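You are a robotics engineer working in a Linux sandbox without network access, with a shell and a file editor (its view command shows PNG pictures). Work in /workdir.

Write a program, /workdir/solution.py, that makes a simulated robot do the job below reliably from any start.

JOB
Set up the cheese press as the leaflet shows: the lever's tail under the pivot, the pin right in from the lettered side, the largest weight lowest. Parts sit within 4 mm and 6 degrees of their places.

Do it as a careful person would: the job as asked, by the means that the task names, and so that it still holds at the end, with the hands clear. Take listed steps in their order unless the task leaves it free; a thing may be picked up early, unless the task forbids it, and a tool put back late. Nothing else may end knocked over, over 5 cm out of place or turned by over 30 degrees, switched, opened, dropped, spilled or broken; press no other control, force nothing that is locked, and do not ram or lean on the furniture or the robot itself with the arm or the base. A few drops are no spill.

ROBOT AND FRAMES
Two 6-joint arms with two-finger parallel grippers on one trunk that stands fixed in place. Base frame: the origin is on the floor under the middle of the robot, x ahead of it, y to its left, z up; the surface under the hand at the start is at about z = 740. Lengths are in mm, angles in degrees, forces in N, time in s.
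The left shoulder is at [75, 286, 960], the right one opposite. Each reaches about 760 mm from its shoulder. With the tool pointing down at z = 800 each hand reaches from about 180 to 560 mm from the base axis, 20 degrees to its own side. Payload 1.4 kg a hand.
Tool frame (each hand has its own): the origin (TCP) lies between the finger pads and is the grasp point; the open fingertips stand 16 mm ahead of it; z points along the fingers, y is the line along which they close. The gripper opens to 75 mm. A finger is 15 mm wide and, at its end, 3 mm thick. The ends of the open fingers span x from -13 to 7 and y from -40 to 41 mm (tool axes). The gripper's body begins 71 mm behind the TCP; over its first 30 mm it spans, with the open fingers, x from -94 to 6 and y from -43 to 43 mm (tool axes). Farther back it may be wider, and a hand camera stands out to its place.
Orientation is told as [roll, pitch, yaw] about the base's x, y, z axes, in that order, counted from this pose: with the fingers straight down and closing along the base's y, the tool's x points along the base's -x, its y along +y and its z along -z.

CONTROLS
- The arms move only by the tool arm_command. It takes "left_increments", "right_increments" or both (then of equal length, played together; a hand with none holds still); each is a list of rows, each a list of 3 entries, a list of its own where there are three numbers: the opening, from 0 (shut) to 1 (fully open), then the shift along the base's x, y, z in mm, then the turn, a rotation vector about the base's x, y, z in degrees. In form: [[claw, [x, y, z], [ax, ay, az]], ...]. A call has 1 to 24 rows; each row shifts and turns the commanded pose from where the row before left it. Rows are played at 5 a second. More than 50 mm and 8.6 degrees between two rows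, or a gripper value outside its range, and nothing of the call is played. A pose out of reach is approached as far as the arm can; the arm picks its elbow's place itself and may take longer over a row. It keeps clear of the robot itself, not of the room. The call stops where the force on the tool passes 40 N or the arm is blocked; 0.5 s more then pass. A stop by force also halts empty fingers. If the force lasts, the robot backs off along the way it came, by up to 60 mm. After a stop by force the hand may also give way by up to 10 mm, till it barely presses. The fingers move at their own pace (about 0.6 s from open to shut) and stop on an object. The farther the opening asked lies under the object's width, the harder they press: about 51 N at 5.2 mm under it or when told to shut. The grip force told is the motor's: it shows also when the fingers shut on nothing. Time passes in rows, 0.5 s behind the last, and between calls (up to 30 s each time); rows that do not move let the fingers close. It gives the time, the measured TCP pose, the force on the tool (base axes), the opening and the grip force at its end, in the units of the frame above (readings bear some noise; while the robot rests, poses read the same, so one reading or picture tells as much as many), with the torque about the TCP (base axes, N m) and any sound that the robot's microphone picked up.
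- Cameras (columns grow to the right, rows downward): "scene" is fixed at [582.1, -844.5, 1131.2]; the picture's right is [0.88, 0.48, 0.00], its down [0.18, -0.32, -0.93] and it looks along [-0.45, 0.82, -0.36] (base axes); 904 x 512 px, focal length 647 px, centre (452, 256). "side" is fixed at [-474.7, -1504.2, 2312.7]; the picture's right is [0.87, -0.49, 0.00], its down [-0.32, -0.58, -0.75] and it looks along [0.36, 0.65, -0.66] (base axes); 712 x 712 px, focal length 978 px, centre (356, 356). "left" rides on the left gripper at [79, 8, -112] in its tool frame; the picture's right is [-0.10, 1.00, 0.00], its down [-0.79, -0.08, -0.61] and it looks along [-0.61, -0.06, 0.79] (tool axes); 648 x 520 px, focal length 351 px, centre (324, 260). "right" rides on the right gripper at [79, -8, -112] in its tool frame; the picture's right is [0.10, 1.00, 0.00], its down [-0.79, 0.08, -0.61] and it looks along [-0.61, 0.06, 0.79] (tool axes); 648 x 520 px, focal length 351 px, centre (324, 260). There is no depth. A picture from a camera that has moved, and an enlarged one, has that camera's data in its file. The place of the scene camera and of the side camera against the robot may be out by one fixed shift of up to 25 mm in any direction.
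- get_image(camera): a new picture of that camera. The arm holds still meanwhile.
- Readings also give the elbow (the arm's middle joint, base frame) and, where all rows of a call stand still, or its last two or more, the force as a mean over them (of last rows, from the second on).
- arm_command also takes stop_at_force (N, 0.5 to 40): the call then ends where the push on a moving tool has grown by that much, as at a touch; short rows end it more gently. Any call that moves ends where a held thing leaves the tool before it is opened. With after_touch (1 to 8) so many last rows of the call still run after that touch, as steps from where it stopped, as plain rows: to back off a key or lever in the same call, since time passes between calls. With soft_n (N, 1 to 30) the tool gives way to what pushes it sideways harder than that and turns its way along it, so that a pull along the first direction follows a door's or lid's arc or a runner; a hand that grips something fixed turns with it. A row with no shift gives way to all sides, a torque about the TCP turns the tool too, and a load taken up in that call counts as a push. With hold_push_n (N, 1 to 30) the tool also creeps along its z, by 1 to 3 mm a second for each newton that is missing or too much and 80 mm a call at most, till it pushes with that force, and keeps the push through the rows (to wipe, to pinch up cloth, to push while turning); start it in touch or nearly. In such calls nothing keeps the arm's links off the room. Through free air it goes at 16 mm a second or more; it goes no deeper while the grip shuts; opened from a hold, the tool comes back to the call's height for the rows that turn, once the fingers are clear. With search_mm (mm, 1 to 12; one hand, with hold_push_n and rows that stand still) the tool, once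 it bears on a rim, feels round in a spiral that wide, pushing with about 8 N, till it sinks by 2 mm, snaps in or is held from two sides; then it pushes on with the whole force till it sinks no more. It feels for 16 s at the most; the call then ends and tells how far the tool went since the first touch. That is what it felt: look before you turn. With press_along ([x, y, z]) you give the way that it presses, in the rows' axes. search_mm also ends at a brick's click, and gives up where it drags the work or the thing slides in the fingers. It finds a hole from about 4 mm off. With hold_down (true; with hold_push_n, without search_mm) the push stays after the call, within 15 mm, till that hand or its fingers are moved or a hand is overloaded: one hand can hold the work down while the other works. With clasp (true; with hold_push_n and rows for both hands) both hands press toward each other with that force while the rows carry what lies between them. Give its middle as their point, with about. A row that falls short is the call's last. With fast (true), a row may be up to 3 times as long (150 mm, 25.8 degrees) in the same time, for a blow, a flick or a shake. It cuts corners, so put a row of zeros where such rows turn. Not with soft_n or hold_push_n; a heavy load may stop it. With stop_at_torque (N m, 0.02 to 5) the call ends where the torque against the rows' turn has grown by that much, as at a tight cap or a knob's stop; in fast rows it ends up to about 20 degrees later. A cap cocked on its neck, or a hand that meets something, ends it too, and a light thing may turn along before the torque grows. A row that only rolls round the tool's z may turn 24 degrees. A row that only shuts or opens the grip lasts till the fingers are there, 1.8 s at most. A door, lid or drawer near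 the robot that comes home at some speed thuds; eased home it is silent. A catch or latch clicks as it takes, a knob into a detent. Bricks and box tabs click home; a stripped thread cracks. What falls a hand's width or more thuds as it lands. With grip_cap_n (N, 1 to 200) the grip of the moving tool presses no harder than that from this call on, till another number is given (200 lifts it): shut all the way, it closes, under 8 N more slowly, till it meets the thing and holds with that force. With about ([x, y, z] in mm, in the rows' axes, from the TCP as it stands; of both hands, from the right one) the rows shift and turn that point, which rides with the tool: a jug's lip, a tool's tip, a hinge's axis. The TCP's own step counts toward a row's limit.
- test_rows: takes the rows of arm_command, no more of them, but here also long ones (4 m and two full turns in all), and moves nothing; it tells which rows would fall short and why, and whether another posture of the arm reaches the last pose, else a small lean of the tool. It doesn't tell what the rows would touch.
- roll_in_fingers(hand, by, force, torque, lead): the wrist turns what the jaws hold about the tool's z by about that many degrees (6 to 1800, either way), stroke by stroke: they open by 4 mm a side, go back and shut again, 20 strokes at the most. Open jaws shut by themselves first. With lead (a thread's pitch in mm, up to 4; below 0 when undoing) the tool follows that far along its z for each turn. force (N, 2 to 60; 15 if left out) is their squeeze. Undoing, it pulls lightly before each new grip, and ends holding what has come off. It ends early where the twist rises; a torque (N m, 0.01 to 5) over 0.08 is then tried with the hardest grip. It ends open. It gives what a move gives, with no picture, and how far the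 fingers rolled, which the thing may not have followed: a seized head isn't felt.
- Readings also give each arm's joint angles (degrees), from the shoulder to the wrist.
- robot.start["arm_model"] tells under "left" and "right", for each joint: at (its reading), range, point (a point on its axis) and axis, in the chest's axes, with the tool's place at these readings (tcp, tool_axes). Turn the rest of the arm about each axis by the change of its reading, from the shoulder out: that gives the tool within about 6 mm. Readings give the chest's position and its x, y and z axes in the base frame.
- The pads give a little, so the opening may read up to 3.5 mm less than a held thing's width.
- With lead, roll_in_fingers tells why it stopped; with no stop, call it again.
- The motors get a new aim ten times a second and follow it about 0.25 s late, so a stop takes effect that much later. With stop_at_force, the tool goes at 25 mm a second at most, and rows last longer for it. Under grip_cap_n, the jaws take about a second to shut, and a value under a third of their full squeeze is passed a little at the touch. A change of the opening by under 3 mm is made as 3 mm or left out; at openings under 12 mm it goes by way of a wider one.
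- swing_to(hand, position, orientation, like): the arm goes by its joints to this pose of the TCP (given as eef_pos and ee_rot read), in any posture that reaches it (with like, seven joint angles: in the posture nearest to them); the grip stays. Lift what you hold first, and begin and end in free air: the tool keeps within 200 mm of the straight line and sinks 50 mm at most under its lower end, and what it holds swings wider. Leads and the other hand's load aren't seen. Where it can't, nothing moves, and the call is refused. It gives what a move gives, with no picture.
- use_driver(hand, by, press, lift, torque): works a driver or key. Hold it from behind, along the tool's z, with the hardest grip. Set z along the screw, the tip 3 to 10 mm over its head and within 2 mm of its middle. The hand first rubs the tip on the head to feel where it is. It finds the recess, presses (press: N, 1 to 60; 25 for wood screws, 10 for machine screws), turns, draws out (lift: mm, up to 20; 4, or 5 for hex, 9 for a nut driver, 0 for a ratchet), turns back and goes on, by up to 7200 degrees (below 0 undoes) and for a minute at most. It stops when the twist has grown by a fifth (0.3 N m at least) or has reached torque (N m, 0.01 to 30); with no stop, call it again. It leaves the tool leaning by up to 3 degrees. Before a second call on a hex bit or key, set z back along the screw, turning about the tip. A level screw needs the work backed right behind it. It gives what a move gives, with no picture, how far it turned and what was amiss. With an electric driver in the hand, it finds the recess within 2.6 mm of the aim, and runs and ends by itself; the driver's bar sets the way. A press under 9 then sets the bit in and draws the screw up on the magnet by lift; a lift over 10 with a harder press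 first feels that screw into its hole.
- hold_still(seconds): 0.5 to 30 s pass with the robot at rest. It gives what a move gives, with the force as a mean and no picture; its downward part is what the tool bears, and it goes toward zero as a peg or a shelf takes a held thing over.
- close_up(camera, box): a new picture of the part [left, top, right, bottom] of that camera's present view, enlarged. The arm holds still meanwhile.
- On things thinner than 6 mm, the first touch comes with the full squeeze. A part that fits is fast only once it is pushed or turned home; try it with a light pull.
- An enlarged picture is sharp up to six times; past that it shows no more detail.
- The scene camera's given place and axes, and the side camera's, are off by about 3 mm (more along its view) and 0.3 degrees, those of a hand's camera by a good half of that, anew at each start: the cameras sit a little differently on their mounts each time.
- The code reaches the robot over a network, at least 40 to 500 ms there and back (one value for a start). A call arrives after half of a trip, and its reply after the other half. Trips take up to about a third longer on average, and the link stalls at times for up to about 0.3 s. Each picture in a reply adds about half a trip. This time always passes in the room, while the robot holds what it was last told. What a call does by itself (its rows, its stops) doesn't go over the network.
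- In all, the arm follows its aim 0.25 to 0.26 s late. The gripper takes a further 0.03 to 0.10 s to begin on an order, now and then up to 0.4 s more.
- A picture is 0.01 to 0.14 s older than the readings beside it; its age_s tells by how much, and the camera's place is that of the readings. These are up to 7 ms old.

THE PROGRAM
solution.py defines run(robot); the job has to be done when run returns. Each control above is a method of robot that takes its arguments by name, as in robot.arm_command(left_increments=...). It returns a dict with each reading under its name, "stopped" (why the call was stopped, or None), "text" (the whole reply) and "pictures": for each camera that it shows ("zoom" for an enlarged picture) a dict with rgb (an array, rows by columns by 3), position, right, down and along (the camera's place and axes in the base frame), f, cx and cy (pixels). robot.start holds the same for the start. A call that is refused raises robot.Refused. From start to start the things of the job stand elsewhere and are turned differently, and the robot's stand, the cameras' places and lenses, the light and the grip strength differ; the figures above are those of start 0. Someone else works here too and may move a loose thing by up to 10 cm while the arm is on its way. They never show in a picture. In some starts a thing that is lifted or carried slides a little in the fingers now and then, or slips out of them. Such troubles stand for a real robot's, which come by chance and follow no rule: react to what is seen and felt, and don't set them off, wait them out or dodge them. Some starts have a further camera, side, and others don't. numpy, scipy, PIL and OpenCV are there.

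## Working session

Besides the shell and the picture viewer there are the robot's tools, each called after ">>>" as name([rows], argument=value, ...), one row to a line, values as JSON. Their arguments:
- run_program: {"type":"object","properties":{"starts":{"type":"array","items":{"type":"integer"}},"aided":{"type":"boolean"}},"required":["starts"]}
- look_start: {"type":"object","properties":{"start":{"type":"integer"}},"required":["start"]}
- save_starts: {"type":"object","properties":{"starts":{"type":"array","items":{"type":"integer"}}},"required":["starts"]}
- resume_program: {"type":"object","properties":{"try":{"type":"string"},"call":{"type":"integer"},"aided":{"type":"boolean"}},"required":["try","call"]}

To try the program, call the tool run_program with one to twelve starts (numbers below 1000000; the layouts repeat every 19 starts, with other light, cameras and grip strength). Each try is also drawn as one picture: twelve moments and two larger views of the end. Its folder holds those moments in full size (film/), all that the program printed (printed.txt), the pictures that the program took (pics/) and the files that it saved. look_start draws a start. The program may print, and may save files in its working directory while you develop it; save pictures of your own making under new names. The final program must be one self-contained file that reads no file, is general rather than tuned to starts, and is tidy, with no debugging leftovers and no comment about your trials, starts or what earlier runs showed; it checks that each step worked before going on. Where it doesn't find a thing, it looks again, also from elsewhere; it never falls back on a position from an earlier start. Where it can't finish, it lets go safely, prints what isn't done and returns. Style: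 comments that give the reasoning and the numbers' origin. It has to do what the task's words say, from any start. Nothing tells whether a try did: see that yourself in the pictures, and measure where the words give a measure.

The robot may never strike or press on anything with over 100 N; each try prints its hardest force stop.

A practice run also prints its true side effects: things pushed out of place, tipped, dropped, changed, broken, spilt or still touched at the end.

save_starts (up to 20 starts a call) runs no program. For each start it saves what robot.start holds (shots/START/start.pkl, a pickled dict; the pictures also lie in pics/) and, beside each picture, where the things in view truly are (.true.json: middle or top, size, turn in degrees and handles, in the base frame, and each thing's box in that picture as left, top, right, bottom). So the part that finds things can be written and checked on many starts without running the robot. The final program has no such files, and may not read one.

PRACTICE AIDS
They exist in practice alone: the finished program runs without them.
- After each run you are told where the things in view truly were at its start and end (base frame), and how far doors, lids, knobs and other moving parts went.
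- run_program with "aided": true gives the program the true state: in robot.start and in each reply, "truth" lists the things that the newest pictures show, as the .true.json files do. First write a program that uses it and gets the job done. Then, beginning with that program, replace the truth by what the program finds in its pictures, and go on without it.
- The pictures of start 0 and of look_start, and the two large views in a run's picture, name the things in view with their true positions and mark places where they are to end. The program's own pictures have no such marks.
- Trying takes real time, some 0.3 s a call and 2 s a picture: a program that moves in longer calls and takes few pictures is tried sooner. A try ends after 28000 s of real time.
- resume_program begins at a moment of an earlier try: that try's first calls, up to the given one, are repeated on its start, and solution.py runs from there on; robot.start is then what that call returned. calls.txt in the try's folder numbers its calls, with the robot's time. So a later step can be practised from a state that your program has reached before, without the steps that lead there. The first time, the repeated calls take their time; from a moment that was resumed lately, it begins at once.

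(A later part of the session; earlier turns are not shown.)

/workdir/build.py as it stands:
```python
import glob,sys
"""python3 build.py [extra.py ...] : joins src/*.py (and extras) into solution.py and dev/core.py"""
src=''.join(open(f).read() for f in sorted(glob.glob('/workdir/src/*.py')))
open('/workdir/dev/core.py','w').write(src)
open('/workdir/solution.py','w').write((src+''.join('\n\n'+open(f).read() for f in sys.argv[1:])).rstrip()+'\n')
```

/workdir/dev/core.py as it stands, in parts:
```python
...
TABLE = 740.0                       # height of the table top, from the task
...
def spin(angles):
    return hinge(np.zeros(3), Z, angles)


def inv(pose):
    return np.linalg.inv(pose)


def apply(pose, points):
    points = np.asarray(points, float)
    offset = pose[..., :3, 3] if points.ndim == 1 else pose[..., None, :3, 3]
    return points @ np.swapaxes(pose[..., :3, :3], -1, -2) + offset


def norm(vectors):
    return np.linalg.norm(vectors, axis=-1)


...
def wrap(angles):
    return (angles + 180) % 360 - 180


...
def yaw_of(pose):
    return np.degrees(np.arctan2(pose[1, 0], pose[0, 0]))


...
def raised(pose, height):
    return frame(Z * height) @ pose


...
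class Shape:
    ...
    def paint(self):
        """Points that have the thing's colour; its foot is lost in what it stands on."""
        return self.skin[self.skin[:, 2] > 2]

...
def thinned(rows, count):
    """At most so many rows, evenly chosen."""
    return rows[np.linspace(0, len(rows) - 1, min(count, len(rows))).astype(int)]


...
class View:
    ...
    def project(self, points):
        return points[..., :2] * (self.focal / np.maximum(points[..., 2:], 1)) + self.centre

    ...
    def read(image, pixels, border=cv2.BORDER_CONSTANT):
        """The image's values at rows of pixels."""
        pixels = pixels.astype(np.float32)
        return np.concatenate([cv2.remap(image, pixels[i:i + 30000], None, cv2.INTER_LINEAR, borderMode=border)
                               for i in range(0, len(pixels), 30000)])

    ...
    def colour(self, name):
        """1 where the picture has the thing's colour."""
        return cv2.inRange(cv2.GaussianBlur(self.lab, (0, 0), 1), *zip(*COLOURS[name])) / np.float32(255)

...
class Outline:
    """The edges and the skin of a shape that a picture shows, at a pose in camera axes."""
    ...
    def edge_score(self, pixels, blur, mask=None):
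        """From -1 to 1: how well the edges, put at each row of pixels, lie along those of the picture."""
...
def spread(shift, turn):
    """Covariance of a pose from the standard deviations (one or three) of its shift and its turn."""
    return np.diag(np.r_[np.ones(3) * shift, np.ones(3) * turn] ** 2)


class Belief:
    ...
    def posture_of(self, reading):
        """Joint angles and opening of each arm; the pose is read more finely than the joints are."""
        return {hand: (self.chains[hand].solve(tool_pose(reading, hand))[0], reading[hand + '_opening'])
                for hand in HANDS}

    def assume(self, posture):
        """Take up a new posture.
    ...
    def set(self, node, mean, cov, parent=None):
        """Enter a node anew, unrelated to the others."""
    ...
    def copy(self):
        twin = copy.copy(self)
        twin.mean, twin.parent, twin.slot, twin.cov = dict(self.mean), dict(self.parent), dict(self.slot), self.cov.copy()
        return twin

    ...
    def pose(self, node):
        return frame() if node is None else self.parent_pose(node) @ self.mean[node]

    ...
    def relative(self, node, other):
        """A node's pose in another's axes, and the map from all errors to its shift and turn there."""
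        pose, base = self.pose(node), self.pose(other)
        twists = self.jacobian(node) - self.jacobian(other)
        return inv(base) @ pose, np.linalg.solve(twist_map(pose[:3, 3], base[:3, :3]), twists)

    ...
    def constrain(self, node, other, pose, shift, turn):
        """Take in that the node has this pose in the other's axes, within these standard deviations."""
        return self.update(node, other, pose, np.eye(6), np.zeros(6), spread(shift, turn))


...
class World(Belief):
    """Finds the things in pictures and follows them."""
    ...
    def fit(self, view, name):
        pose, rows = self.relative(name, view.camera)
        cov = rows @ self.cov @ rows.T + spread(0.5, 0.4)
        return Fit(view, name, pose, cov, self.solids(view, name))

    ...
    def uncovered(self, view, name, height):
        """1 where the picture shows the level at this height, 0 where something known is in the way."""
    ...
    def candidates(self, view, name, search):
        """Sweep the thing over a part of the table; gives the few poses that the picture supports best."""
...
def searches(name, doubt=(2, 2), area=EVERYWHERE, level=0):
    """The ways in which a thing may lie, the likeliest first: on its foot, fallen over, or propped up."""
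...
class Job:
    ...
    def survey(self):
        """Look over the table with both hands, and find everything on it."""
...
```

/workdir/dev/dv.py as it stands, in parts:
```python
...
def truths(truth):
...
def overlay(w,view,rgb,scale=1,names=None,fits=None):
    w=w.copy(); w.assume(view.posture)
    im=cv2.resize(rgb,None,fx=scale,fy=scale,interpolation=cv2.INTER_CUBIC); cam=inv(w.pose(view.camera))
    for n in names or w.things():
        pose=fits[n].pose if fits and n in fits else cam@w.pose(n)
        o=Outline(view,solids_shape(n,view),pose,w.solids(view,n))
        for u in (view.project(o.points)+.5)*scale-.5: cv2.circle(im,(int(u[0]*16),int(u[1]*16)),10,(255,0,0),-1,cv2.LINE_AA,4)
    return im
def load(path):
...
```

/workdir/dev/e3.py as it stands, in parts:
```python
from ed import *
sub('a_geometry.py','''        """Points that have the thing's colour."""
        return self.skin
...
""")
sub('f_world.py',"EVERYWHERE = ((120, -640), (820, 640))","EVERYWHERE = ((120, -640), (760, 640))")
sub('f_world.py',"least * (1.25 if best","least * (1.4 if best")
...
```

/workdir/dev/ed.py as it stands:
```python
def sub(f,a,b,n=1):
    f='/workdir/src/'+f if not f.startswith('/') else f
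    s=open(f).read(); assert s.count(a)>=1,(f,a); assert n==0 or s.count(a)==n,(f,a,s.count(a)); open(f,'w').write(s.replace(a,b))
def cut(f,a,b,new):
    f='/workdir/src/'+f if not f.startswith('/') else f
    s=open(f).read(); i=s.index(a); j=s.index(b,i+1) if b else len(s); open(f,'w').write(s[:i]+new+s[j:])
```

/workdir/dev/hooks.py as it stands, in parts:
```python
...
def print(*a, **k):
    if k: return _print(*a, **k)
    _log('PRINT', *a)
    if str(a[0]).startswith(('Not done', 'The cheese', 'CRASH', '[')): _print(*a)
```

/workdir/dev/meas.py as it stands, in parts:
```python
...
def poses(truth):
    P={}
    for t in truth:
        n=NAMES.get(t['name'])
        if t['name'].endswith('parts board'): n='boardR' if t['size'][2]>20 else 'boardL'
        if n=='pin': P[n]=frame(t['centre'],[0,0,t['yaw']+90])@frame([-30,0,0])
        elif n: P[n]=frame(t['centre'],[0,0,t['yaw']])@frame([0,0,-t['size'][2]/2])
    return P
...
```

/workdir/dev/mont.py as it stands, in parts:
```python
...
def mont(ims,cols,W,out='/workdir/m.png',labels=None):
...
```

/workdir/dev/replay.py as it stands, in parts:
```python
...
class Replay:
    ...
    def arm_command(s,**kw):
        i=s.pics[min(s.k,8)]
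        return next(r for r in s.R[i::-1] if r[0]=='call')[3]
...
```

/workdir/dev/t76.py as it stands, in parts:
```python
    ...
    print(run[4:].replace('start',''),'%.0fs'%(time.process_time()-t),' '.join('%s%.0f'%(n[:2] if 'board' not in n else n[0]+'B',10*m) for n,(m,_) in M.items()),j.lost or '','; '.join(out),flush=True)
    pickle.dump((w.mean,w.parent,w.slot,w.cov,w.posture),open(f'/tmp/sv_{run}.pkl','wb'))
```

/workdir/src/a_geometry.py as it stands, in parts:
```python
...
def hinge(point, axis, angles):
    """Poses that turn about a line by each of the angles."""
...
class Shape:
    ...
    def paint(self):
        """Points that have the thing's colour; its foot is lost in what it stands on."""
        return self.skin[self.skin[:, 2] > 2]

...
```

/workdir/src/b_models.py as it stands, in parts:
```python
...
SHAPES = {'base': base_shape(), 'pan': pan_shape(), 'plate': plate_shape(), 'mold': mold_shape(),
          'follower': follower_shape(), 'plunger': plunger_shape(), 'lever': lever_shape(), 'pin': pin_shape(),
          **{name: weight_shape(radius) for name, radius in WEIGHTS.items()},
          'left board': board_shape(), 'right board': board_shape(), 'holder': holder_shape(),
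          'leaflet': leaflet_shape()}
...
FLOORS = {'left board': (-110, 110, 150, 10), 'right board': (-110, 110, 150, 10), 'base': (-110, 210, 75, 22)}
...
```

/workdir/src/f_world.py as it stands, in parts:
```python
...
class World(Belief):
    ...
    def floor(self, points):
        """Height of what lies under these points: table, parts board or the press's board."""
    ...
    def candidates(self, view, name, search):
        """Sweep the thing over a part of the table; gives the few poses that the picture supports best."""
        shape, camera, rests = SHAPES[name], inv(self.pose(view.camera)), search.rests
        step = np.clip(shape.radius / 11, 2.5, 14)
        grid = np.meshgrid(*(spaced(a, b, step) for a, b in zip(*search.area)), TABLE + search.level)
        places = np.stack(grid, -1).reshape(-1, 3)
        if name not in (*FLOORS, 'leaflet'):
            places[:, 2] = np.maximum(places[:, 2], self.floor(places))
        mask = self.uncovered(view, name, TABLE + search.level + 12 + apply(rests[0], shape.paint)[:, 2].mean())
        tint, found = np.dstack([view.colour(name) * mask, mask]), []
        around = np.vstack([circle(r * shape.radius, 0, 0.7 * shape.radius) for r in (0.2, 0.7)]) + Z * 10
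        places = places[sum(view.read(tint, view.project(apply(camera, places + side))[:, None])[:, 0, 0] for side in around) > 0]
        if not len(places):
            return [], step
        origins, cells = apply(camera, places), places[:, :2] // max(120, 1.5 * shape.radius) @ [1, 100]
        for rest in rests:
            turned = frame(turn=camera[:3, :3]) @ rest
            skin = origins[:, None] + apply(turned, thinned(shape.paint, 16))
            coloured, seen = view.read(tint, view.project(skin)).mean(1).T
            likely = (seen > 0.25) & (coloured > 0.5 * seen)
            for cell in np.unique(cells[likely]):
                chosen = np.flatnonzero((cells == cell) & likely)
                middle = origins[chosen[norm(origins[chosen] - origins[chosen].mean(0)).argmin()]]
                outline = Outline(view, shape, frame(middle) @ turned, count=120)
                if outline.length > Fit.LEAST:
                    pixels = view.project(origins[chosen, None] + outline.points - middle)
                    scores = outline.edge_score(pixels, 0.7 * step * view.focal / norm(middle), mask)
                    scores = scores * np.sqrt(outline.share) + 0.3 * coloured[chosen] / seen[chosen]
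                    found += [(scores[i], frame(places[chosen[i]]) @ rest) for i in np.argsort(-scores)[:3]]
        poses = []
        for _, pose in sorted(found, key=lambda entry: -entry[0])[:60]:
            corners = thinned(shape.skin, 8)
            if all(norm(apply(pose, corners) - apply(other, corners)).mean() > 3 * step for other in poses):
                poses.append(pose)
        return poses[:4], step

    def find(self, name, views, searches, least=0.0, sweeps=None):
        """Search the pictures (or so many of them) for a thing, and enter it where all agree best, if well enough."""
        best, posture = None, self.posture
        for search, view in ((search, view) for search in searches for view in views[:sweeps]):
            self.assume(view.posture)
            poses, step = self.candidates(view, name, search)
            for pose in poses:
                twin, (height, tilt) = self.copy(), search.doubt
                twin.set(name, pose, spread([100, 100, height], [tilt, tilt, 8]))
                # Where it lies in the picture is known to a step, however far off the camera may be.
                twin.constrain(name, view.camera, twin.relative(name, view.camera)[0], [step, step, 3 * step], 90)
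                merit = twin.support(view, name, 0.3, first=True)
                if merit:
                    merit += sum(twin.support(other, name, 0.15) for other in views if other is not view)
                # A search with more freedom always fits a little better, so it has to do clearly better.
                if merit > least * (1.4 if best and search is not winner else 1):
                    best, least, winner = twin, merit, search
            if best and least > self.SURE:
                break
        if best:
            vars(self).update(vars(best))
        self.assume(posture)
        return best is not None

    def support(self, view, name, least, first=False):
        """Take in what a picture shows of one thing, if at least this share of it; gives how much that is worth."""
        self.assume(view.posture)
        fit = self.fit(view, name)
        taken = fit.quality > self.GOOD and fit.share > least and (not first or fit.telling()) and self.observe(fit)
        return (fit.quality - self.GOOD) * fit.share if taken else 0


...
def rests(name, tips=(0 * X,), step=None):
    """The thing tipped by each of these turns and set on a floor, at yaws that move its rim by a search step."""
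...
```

View /workdir/m.png

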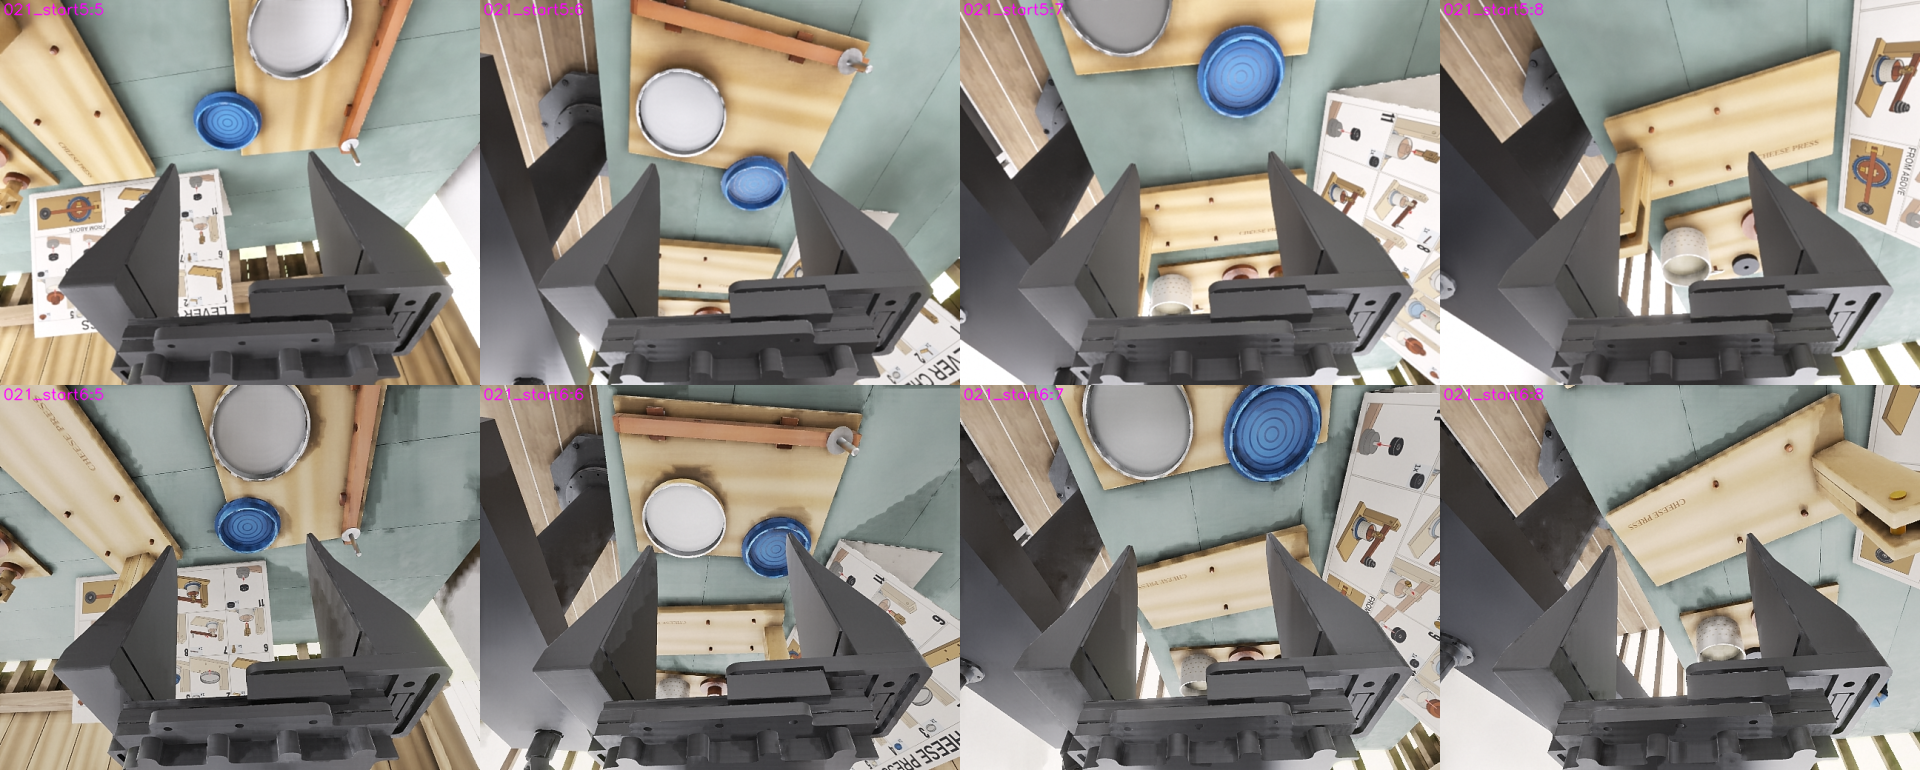

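```bash
cd /workdir/dev; export OMP_NUM_THREADS=1; cat /tmp/a.txt | head -30; cat > t77.py <<'E'
"""t77.py RUN name : the sweep's candidates per view, drawn; world as at that find"""
from replay import *
r=Replay(sys.argv[1]); j=Job(r); j.go_to=lambda hand,*a,**k: j.world.assume(j.world.posture_of(r.arm_command())); j.park=lambda h: j.world.assume(j.world.posture_of(r.arm_command()))
N=sys.argv[2].replace('_',' ')
class Done(Exception): pass
_find=World.find
def find(s,name,views,searches,*a,**k):
    if name!=N: return _find(s,name,views,searches,*a,**k)
    ims=[]; T=dict(truths(r.start['truth']),**r.T)
    for v in views[:4]:
        s.assume(v.posture); t=time.time(); poses,step=s.candidates(v,name,searches[0]); rgb=(cv2.cvtColor(v.lab,cv2.COLOR_Lab2RGB)*255).astype(np.uint8)
        print('view',IDX[id(v)],'%.1fs'%(time.time()-t),[(p[:2,3].round(),round(yaw_of(p))) for p in poses],'true',T[N][:2,3],round(yaw_of(T[N])))
        tw=s.copy(); tw.set(N,T[N],spread(1,1)); im=overlay(tw,v,rgb,1,[N])[...,[1,0,2]].copy(); im=np.where((im==[0,255,0]).all(-1,keepdims=True),im,rgb)
        if poses: tw.set(N,poses[0],spread(1,1)); im=overlay(tw,v,im,1,[N])
        ims+=[im,(rgb*(0.3+0.7*v.colour(N)[...,None])).astype(np.uint8)]
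    mont(ims,4,480); raise Done
World.find=find; IDX={}
op=Job.picture
def picture(s,c): v=op(s,c); IDX[id(v)]=len(IDX)+1; return v
Job.picture=picture
try: j.survey()
except Done: pass
E
python3 t77.py 021_start5 lever; cp ../m.png /tmp/m1.png; python3 t77.py 021_start6 left_board; python3 -c "
import cv2,numpy as np
cv2.imwrite('/workdir/m.png',np.vstack([cv2.imread('/tmp/m1.png'),cv2.imread('/workdir/m.png')]))"
```

```text
 5 [460.4 490.2 740. ] tilt 0 q 0.72 e 0.66 a 0.78 c 0.91 sh 0.66 len 254 m 0.00
 5 [378.7 503.8 740. ] tilt 0 q 0.70 e 0.67 a 0.73 c 0.92 sh 0.47 len 222 m 0.00
 5 [487.7 476.6 740. ] tilt 0 q 0.73 e 0.67 a 0.79 c 0.83 sh 0.76 len 271 m 0.00
 5 [419.6 503.8 740. ] tilt 0 q 0.74 e 0.67 a 0.82 c 0.92 sh 0.63 len 254 m 0.00
 6 [460.4 503.8 740. ] tilt 0 q 0.68 e 0.63 a 0.72 c 0.94 sh 0.84 len 434 m 0.00
 6 [392.3 503.8 740. ] tilt 0 q 0.72 e 0.69 a 0.75 c 0.94 sh 0.59 len 292 m 0.00
 6 [501.3 503.8 740. ] tilt 0 q 0.60 e 0.57 a 0.63 c 0.87 sh 0.95 len 502 m 0.00
 6 [365.1 517.4 740. ] tilt 0 q 0.51 e 0.49 a 0.53 c 0.90 sh 0.87 len 508 m 0.00
 4 [215.3 286.  740. ] tilt 0 q 0.46 e 0.48 a 0.55 c 0.29 sh 0.22 len 58 m 0.00
 5 [474.  476.6 751.5] tilt 82 q 0.62 e 0.53 a 0.71 c 0.83 sh 0.68 len 219 m 0.00
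 5 [460.4 503.8 751.5] tilt 82 q 0.68 e 0.63 a 0.73 c 1.00 sh 0.68 len 253 m 0.00
 5 [392.3 490.2 751.5] tilt 82 q 0.56 e 0.50 a 0.62 c 0.79 sh 0.57 len 219 m 0.00
 5 [433.2 476.6 751.5] tilt 82 q 0.63 e 0.58 a 0.67 c 0.83 sh 0.60 len 226 m 0.00
 6 [501.3 490.2 751.5] tilt 82 q 0.54 e 0.50 a 0.59 c 0.95 sh 0.75 len 376 m 0.00
 6 [460.4 490.2 751.5] tilt 82 q 0.58 e 0.54 a 0.63 c 0.96 sh 0.71 len 365 m 0.00
Traceback (most recent call last):
  File "/workdir/dev/t64.py", line 15, in <module>
    j.survey(); print(j.world.pose(N)[:3,3], r.T[N][:3,3], j.world.pose('leaflet')[:3,3],r.T.get('leaflet'))
                      ~~~~~~~~~~~~^^^
  File "/workdir/dev/core.py", line 849, in pose
    return frame() if node is None else self.parent_pose(node) @ self.mean[node]
                                        ~~~~~~~~~~~~~~~~^^^^^^
  File "/workdir/dev/core.py", line 846, in parent_pose
    return self.flange(node) if node in HANDS else self.pose(self.parent[node])
                                                             ~~~~~~~~~~~^^^^^^
KeyError: 'lever'
view 5 0.8s [(array([460., 490.]), -177), (array([379., 504.]), 179), (array([488., 477.]), 163), (array([420., 504.]), 171)] true [402.1 496.6] -3
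view 6 0.6s [(array([460., 504.]), 171), (array([392., 504.]), 171), (array([501., 504.]), -177), (array([365., 517.]), -5)] true [402.1 496.6] -3
view 7 0.4s [(array([243., -82.]), 64), (array([ 488., -123.]), 163), (array([ 433., -109.]), -1), (array([556., 354.]), 12)] true [402.1 496.6] -3
view 8 0.5s [(array([256., -14.]), -121), (array([147., -27.]), 28), (array([202., -95.]), 56), (array([243., -54.]), -121)] true [402.1 496.6] -3
view 5 0.6s [(array([496.,  42.]), 110), (array([468.,  14.]), 100), (array([412.,  14.]), 100), (array([523.,  28.]), 126)] true [434. 369.] -85
view 6 0.7s [(array([468.,  14.]), 106), (array([440.,  28.]), 90), (array([440.,   0.]), 0), (array([398.,  28.]), 84)] true [434. 369.] -85
view 7 0.6s [(array([454.,  28.]), 103), (array([148., 237.]), 0), (array([496.,  42.]), 110), (array([412.,   0.]), 94)] true [434. 369.] -85
view 8 0.5s [(array([148., 153.]), 0), (array([148., 167.]), 177), (array([148., 111.]), 6), (array([412.,   0.]), 90)] true [434. 369.] -85
```

View /workdir/m.png

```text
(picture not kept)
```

```bash
cd /workdir/dev; export OMP_NUM_THREADS=1; cat > t78.py <<'E'
"""t78.py RUN name view: sweep scores near the true pose"""
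from replay import *
r=Replay(sys.argv[1]); j=Job(r); j.go_to=lambda hand,*a,**k: j.world.assume(j.world.posture_of(r.arm_command())); j.park=lambda h: j.world.assume(j.world.posture_of(r.arm_command()))
N=sys.argv[2].replace('_',' ')
class Done(Exception): pass
_find=World.find
def find(s,name,views,searches,*a,**k):
    if name!=N: return _find(s,name,views,searches,*a,**k)
    T=dict(truths(r.start['truth']),**r.T)[N]; shape=SHAPES[N]; print(thinned(shape.paint,16).round().tolist())
    for v in views[:3]:
        s.assume(v.posture); poses,step=s.candidates(v,name,searches[0]); camera=inv(s.pose(v.camera))
        mask=s.uncovered(v,name,TABLE+12+shape.paint[:,2].mean()); tint=np.dstack([v.colour(name)*mask,mask])
        for tag,p in [('true',T),('low',raised(T,740-T[2,3]))]+[('cand',p) for p in poses[:3]]:
            o=Outline(v,shape,camera@p,count=120); col,seen=v.read(tint,v.project(apply(camera@p,thinned(shape.paint,16)))[None]).mean(1)[0]
            if o.length>5: print(IDX[id(v)],tag,p[:2,3].round(),round(yaw_of(p)),'col %.2f seen %.2f share %.2f len %.0f edge %.2f'%(col,seen,o.share,o.length,o.edge_score(v.project(o.points)[None],.7*step*v.focal/norm((camera@p)[:3,3]),mask)[0]))
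    raise Done
World.find=find; IDX={}
op=Job.picture
def picture(s,c): v=op(s,c); IDX[id(v)]=len(IDX)+1; return v
Job.picture=picture
try: j.survey()
except Done: pass
E
(python3 t78.py 021_start5 lever > /tmp/a.txt &); python3 t78.py 021_start6 left_board; sleep 3; cat /tmp/a.txt
```

```text
[[-110.0, -150.0, 10.0], [-110.0, -130.0, 10.0], [-90.0, -110.0, 10.0], [-70.0, -90.0, 10.0], [-70.0, -70.0, 10.0], [-50.0, -50.0, 10.0], [-30.0, -30.0, 10.0], [-10.0, -10.0, 10.0], [-10.0, 10.0, 10.0], [10.0, 30.0, 10.0], [30.0, 50.0, 10.0], [50.0, 70.0, 10.0], [50.0, 90.0, 10.0], [70.0, 110.0, 10.0], [90.0, 130.0, 10.0], [110.0, 150.0, 10.0]]
5 true [434. 369.] -85 col 0.50 seen 0.80 share 0.82 len 590 edge 0.65
5 low [434. 369.] -85 col 0.50 seen 0.80 share 0.82 len 590 edge 0.65
5 cand [496.  42.] 110 col 0.77 seen 0.80 share 0.97 len 809 edge 0.33
5 cand [468.  14.] 100 col 0.69 seen 1.00 share 0.88 len 745 edge 0.41
5 cand [412.  14.] 100 col 0.56 seen 0.88 share 0.77 len 589 edge 0.55
6 true [434. 369.] -85 col 0.62 seen 0.67 share 1.00 len 1085 edge 0.66
6 low [434. 369.] -85 col 0.62 seen 0.67 share 1.00 len 1085 edge 0.66
6 cand [468.  14.] 106 col 0.50 seen 0.50 share 1.00 len 563 edge 0.58
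6 cand [440.  28.] 90 col 0.47 seen 0.47 share 1.00 len 578 edge 0.53
6 cand [440.   0.] 0 col 0.64 seen 0.66 share 1.00 len 510 edge 0.49
7 true [434. 369.] -85 col 0.02 seen 0.33 share 0.42 len 530 edge 0.62
7 low [434. 369.] -85 col 0.02 seen 0.33 share 0.42 len 530 edge 0.62
7 cand [454.  28.] 103 col 0.62 seen 0.62 share 1.00 len 748 edge 0.47
7 cand [148. 237.] 0 col 0.38 seen 0.38 share 0.72 len 613 edge 0.53
7 cand [496.  42.] 110 col 0.56 seen 0.56 share 1.00 len 781 edge 0.40
[[-93.0, -8.0, 5.0], [-34.0, -8.0, 10.0], [26.0, -8.0, 14.0], [86.0, -8.0, 24.0], [150.0, -8.0, 5.0], [-54.0, -4.0, 24.0], [-83.0, 0.0, 24.0], [-93.0, 4.0, 10.0], [195.0, 4.0, 5.0], [-39.0, 8.0, 14.0], [21.0, 8.0, 19.0], [86.0, 8.0, 5.0], [145.0, 8.0, 10.0], [170.0, 0.0, 24.0], [160.0, -11.0, 26.0], [172.0, -3.0, 63.0]]
5 true [402. 497.] -3 col 0.62 seen 0.81 share 0.85 len 394 edge 0.54
5 low [402. 497.] -3 col 0.65 seen 0.81 share 0.82 len 383 edge 0.54
5 cand [460. 490.] -177 col 0.62 seen 0.62 share 0.68 len 242 edge 0.73
5 cand [379. 504.] 179 col 0.50 seen 0.50 share 0.42 len 198 edge 0.72
5 cand [488. 477.] 163 col 0.43 seen 0.62 share 0.76 len 300 edge 0.58
6 true [402. 497.] -3 col 0.78 seen 1.00 share 0.94 len 508 edge 0.48
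6 low [402. 497.] -3 col 0.75 seen 1.00 share 0.94 len 509 edge 0.52
6 cand [460. 504.] 171 col 0.56 seen 0.56 share 0.58 len 240 edge 0.59
6 cand [392. 504.] 171 col 0.50 seen 0.50 share 0.46 len 232 edge 0.62
6 cand [501. 504.] -177 col 0.81 seen 1.00 share 1.00 len 541 edge 0.40
7 cand [243. -82.] 64 col 0.24 seen 0.30 share 1.00 len 319 edge 0.23
7 cand [ 488. -123.] 163 col 0.25 seen 0.49 share 1.00 len 346 edge 0.27
7 cand [ 433. -109.] -1 col 0.17 seen 0.29 share 1.00 len 355 edge 0.23
```

```bash
cd /workdir/dev; export OMP_NUM_THREADS=1; cat > /tmp/e2.py <<'E'
from ed import *
sub('a_geometry.py','''        """Points that have the thing's colour; its foot is lost in what it stands on."""
        return self.skin[self.skin[:, 2] > 2]''','''        """Points that have the thing's colour, shuffled so that any few are spread; its foot is lost in the floor."""
        return np.random.default_rng(0).permutation(self.skin[self.skin[:, 2] > 2])''')
sub('f_world.py','''        if name not in (*FLOORS, 'leaflet'):
            places[:, 2] = np.maximum(places[:, 2], self.floor(places))
        mask = self.uncovered(view, name, TABLE + search.level + 12 + apply(rests[0], shape.paint)[:, 2].mean())
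''','''        height = TABLE + search.level + apply(rests[0], shape.paint)[:, 2].mean()
        if name not in (*FLOORS, 'leaflet'):
            places[:, 2], height = np.maximum(places[:, 2], self.floor(places)), height + 12
        mask = self.uncovered(view, name, height)
''')
sub('f_world.py',"thinned(shape.paint, 16)","thinned(shape.paint, 24)")
sub('f_world.py','''[:60]:
            corners = thinned(shape.skin, 8)
''','''[:150]:
            corners = thinned(shape.paint, 8)
''')
sub('f_world.py','''        return poses[:4], step
''','''        if name == 'lever':     # whose bar looks the same either way round
            poses[4:4] = [hinge(apply(pose, 49 * X + 12 * Z), Z, 180) @ pose for pose in poses[:4]]
        return poses[:8 if name == 'lever' else 5], step
''')
cut('f_world.py',"        best, posture = None, self.posture\n","        if best:\n",'''        best, posture = None, self.posture
        for search, view in ((search, view) for search in searches for view in views[:sweeps]):
            # Other ways of lying are tried only while there is doubt, other pictures until there is none.
            if best and least > self.SURE * (2 if search is winner else 1):
                break
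            self.assume(view.posture)
            poses, step = self.candidates(view, name, search)
            for pose in poses:
                twin, (height, tilt) = self.copy(), search.doubt
                twin.set(name, pose, spread([100, 100, height], [tilt, tilt, 8]))
                # Where it lies in the picture is known to a step, however far off the camera may be.
                twin.constrain(name, view.camera, twin.relative(name, view.camera)[0], [step, step, 3 * step], 90)
                merit = twin.support(view, name, 0.3, first=True)
                if merit:
                    merit += sum(twin.support(other, name, 0.15) for other in views if other is not view)
                # A search with more freedom always fits a little better, so it has to do clearly better.
                if merit > least * (1.4 if best and search is not winner else 1):
                    best, least, winner = twin, merit, search
''')
sub('f_world.py',"        best, posture = None, self.posture\n","        best, winner, posture = None, None, self.posture\n")
E
PYTHONPATH=. python3 /tmp/e2.py; cd ..; python3 build.py dev/hooks.py; cd dev; (python3 t76.py 021_start5 021_start6 024_start31 025_start108 024_start30 > /tmp/sa.txt 2>&1 &) ; python3 t76.py 025_start100 025_start111 024_start24 023_start10 025_start103 > /tmp/sb.txt 2>&1; sleep 20; cat /tmp/sa.txt /tmp/sb.txt
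```

```text
5 113s mo7 fo7 pa6 pl8 le5 ba9 rB7 lB6 le8 la9 me7 sm4 pi6 pl2 ho2  pan [ 3.6  1.7 -2.5] t0; plate [ 2.6  2.1 -2.4] t7; lever [ 4.6  1.  -1.1] t0
6 98s mo9 fo7 pa8 pl7 le4 ba8 rB6 lB4 le5 la9 me8 sm6 pi7 pl3 ho2  
31 106s mo9 fo5 pa9 pl6 le4 ba9 rB7 lB5 le6 la8 me6 sm7 pi7 pl2 ho7  
108 90s mo11 fo7 pa7 pl7 le4 ba10 rB6 lB4 le10 la9 me7 sm3 pi8 pl3 ho2  
30 56s mo5 fo10 pa10 pl11 le6 ba9 rB6 lB7 le8 la7 me7 sm4 pi3 pl4 ho10  
100 113s mo8 fo7 pa5 pl7 le4 ba11 rB8 lB5 le10 la9 me7 sm3 pi6 pl3 ho2  plate [ 2.5  1.  -1.5] t7
111 98s mo6 fo7 pa9 pl7 le6 ba11 rB5 lB6 le9 la6 me6 sm3 pi5 pl3 ho6  
24 74s mo10 fo11 pa6 pl8 le5 ba13 rB8 lB5 le9 la12 me8 sm5 pi8 pl6 ho4  plate [ 3.   1.7 -1.7] t7; lever [ 5.1  1.2 -1. ] t0
10 87s mo8 fo5 pa10 pl6 le4 ba10 rB7 lB4 le8 la7 me6 sm1 pi6 pl2 ho1  
103 89s mo5 fo7 pa7 pl9 le7 ba10 rB6 lB6 le7 la5 me6 sm5 pi2 pl2 ho8  plunger [ -98.4 -131.7   15.6] t91
```

```bash
cd /workdir/dev; export OMP_NUM_THREADS=1; cat > t79.py <<'E'
"""t79.py name RUN...: fits at the true pose in the survey pictures (uses /tmp/sv_RUN.pkl)"""
from replay import *
N=sys.argv[1].replace('_',' '); ims=[]; L=[]
for run in sys.argv[2:]:
    r=Replay(run); j=Job(r); w=j.world; V=[]
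    for k,cam in enumerate(['right']*4+['left']*4+['scene']):
        w.assume(w.posture_of(r.arm_command())); V.append(j.picture(cam))
    w.mean,w.parent,w.slot,w.cov,w.posture=pickle.load(open(f'/tmp/sv_{run}.pkl','rb')); T=dict(truths(r.start['truth']),**r.T)
    w.set(N,w.pose('right board')@inv(T['right board'])@T[N] if abs(wrap(yaw_of(w.pose('right board'))-yaw_of(T['right board'])))<90 else w.pose('right board')@spin(180)@inv(T['right board'])@T[N],spread(1.5,2)); o=[]
    for k,v in enumerate(V):
        w.assume(v.posture); f=w.fit(v,N)
        if f.quality:
            o.append('%d:q%.2f e%.2f a%.2f c%.2f sh%.2f l%.0f'%(k+1,f.quality,f.edges,f.aligned,f.colour,f.share,f.length))
            if k in(0,1,2,8):
                rgb=(cv2.cvtColor(v.lab,cv2.COLOR_Lab2RGB)*255).astype(np.uint8); c=(v.project(apply(f.pose,SHAPES[N].middle))*3).astype(int)+120
                ims.append(np.pad(overlay(w,v,rgb,3,[N],{N:f}),((120,120),(120,120),(0,0)),'constant')[max(0,c[1]-120):c[1]+120,max(0,c[0]-120):c[0]+120]); L.append(run[-3:]+':%d'%(k+1))
    print(run,' | '.join(o))
mont([cv2.resize(i,(240,240)) for i in ims if i.size],7,240,labels=L)
E
python3 t79.py plunger 025_start103 023_start10 023_start1 024_start31 025_start104 024_start37
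```

```text
025_start103 1:q0.55 e0.59 a0.52 c0.99 sh1.00 l402 | 2:q0.53 e0.53 a0.53 c1.00 sh1.00 l416 | 3:q0.61 e0.61 a0.61 c1.00 sh0.56 l274 | 9:q0.62 e0.62 a0.63 c1.00 sh1.00 l330
023_start10 1:q0.55 e0.56 a0.54 c0.99 sh0.98 l324 | 2:q0.56 e0.60 a0.53 c0.99 sh0.38 l122 | 3:q0.56 e0.55 a0.57 c0.98 sh0.98 l456 | 5:q0.59 e0.64 a0.53 c0.69 sh0.31 l87 | 9:q0.67 e0.76 a0.59 c0.99 sh0.97 l297
023_start1 1:q0.62 e0.64 a0.59 c0.92 sh0.98 l316 | 2:q0.58 e0.61 a0.54 c0.99 sh0.36 l96 | 3:q0.63 e0.65 a0.62 c0.98 sh0.98 l446 | 9:q0.54 e0.66 a0.42 c0.85 sh0.98 l183
024_start31 1:q0.57 e0.58 a0.55 c0.92 sh0.99 l296 | 3:q0.61 e0.62 a0.61 c0.96 sh0.99 l513 | 5:q0.58 e0.69 a0.48 c0.92 sh0.62 l188 | 9:q0.67 e0.73 a0.62 c0.98 sh1.00 l422
025_start104 1:q0.56 e0.54 a0.58 c0.93 sh0.99 l354 | 2:q0.51 e0.54 a0.49 c1.00 sh0.38 l138 | 3:q0.69 e0.65 a0.74 c0.98 sh0.93 l498 | 9:q0.60 e0.66 a0.55 c0.88 sh0.99 l416
024_start37 1:q0.61 e0.65 a0.57 c0.98 sh1.00 l387 | 2:q0.56 e0.56 a0.55 c1.00 sh1.00 l348 | 3:q0.53 e0.53 a0.53 c1.00 sh1.00 l436 | 4:q0.65 e0.65 a0.65 c1.00 sh0.11 l87 | 9:q0.61 e0.60 a0.62 c0.99 sh1.00 l424
```

View /workdir/m.png

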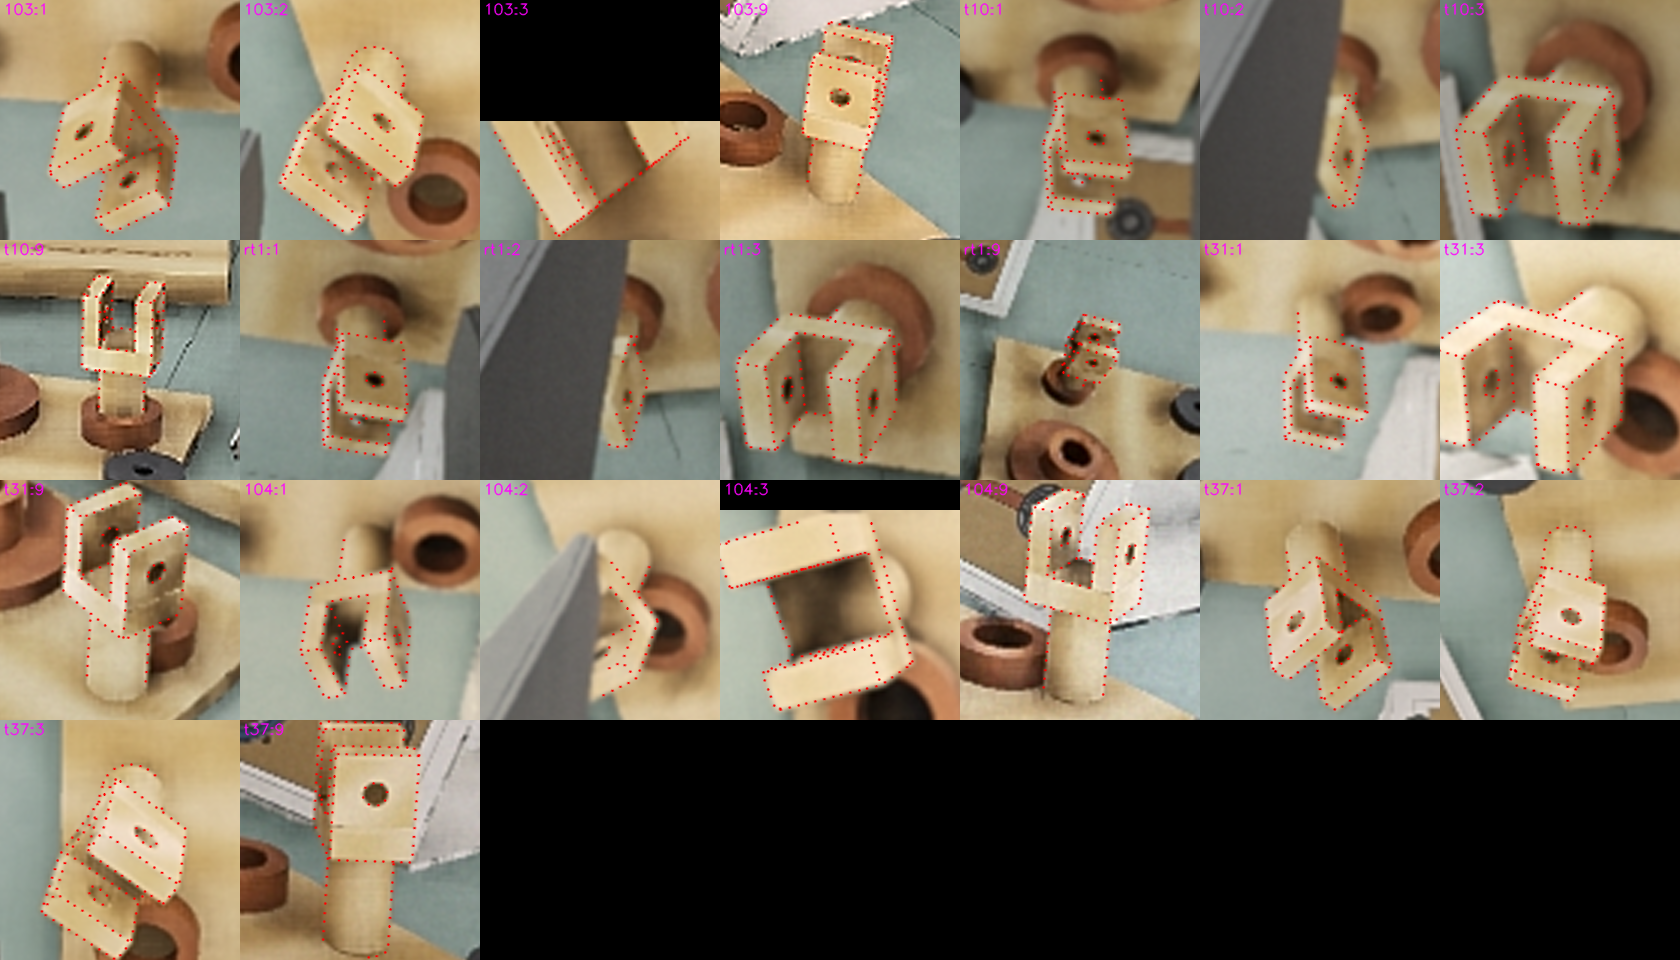

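```bash
cd /workdir/dev; export OMP_NUM_THREADS=1; (timeout 300 python3 t64.py 023_start10 plunger > /tmp/a.txt 2>&1 &); timeout 300 python3 t64.py 025_start103 plunger 2>&1 | cut -c1-100 | head -45; sleep 10; cut -c1-100 /tmp/a.txt | head -45
```

```text
 1 [ 481.2 -356.8  750. ] tilt 1 q 0.56 e 0.59 a 0.52 c 0.99 sh 1.00 len 394 m 0.06
   2 [ 482.1 -355.2  749.4] tilt 1 q 0.51 e 0.52 a 0.51 c 1.00 sh 1.00 len 417 m 0.01
   3 [ 480.9 -354.8  749.7] tilt 0 q 0.59 e 0.59 a 0.60 c 1.00 sh 0.46 len 246 m 0.04
 2 [ 481.2 -356.8  750. ] tilt 0 q 0.50 e 0.51 a 0.50 c 1.00 sh 1.00 len 430 m 0.00
   1 [ 480.2 -354.5  750.1] tilt 1 q 0.56 e 0.60 a 0.52 c 0.99 sh 1.00 len 393 m 0.06
   3 [ 480.8 -354.7  749.8] tilt 0 q 0.60 e 0.59 a 0.61 c 1.00 sh 0.46 len 250 m 0.04
 4 [ 307. -258.  750.] tilt 3 q 0.67 e 0.68 a 0.65 c 0.76 sh 0.40 len 192 m 0.07
 4 [ 307.  -254.1  750. ] tilt 3 q 0.64 e 0.66 a 0.63 c 0.79 sh 0.38 len 204 m 0.05
 4 [ 437.6 -218.6  740. ] tilt 0 q 0.48 e 0.52 a 0.43 c 0.89 sh 0.45 len 213 m 0.00
 4 [ 295.1 -254.1  750. ] tilt 3 q 0.56 e 0.59 a 0.53 c 0.67 sh 0.42 len 237 m 0.02
 4 [ 255.5 -262.   750. ] tilt 0 q 0.47 e 0.43 a 0.50 c 0.89 sh 0.56 len 297 m 0.00
 3 [ 184.3 -337.   757. ] tilt 90 q 0.52 e 0.41 a 0.63 c 0.91 sh 0.22 len 134 m 0.00
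 4 [ 346.6 -258.   767. ] tilt 90 q 0.81 e 0.79 a 0.83 c 0.77 sh 0.55 len 198 m 0.17
   1 [ 347.9 -256.8  766.2] tilt 90 q 0.49 e 0.49 a 0.48 c 1.00 sh 0.12 len 98 m 0.00
 4 [ 235.7 -258.   767. ] tilt 89 q 0.66 e 0.58 a 0.75 c 0.63 sh 0.45 len 250 m 0.07
 4 [ 311.  -262.   763.7] tilt 90 q 0.48 e 0.46 a 0.50 c 0.50 sh 0.51 len 268 m 0.00
[ 348.2 -257.7  766.2] [ 482. -355.  750.] [529.8 -32.8 739.8] [[  1.    0.1   0.  532.6]
 [ -0.1   1.    0.  -32.9]
 [  0.    0.    1.  740.5]
 [  0.    0.    0.    1. ]]
 1 [ 568.4 -207.7  750. ] tilt 1 q 0.53 e 0.54 a 0.52 c 0.97 sh 1.00 len 328 m 0.03
   2 [ 570.5 -206.9  750. ] tilt 1 q 0.55 e 0.57 a 0.53 c 0.97 sh 0.39 len 130 m 0.02
   3 [ 570.  -206.7  750. ] tilt 1 q 0.56 e 0.55 a 0.57 c 0.98 sh 1.00 len 465 m 0.06
   5 [ 569.9 -207.   750.1] tilt 1 q 0.55 e 0.63 a 0.48 c 0.73 sh 0.22 len 105 m 0.01
 2 [ 572.3 -203.8  750. ] tilt 1 q 0.59 e 0.59 a 0.60 c 0.98 sh 0.39 len 128 m 0.04
   1 [ 570.5 -205.2  750. ] tilt 0 q 0.55 e 0.56 a 0.54 c 0.97 sh 1.00 len 332 m 0.05
   3 [ 570.4 -206.3  749.8] tilt 1 q 0.56 e 0.55 a 0.56 c 0.98 sh 1.00 len 462 m 0.06
   5 [ 570.1 -206.7  749.9] tilt 1 q 0.56 e 0.63 a 0.50 c 0.72 sh 0.22 len 102 m 0.01
 3 [ 568.4 -207.7  750. ] tilt 1 q 0.57 e 0.55 a 0.58 c 0.97 sh 1.00 len 460 m 0.07
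   1 [ 569.8 -207.3  750.2] tilt 1 q 0.54 e 0.55 a 0.54 c 0.97 sh 1.00 len 328 m 0.04
   2 [ 570.  -207.3  750.2] tilt 1 q 0.57 e 0.60 a 0.53 c 0.97 sh 0.39 len 130 m 0.03
   5 [ 569.9 -207.2  750.1] tilt 1 q 0.58 e 0.65 a 0.51 c 0.72 sh 0.22 len 102 m 0.02
 5 [ 568.4 -188.   750. ] tilt 1 q 0.54 e 0.61 a 0.46 c 0.45 sh 0.62 len 204 m 0.02
 5 [ 568.4 -203.8  750. ] tilt 0 q 0.52 e 0.58 a 0.46 c 0.74 sh 0.21 len 108 m 0.00
 5 [ 608.  -243.3  740. ] tilt 2 q 0.63 e 0.67 a 0.60 c 0.64 sh 0.48 len 126 m 0.06
 3 [ 275.1 -144.5  757. ] tilt 93 q 0.62 e 0.60 a 0.64 c 0.41 sh 0.55 len 153 m 0.07
 4 [ 398.  -247.3  767. ] tilt 90 q 0.70 e 0.63 a 0.78 c 0.91 sh 0.21 len 90 m 0.00
 5 [ 611.9 -255.2  757. ] tilt 90 q 0.51 e 0.55 a 0.46 c 0.66 sh 0.14 len 58 m 0.00
 5 [ 604.  -243.3  767. ] tilt 90 q 0.62 e 0.58 a 0.67 c 0.87 sh 0.10 len 53 m 0.00
 5 [ 584.2 -227.5  763.7] tilt 90 q 0.47 e 0.45 a 0.49 c 0.83 sh 0.52 len 116 m 0.00
 5 [ 615.9 -267.1  753.7] tilt 96 q 0.58 e 0.63 a 0.53 c 0.62 sh 0.45 len 98 m 0.04
 8 [ 366.3 -243.3  763.7] tilt 90 q 0.58 e 0.59 a 0.58 c 0.90 sh 0.15 len 63 m 0.00
[ 570.2 -206.9  750.5] [ 570. -205.  750.] [623.6  12.6 740.1] [[  1.    0.    0.  623.5]
 [  0.    1.    0.   13. ]
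 [  0.    0.    1.  740.5]
 [  0.    0.    0.    1. ]]
```

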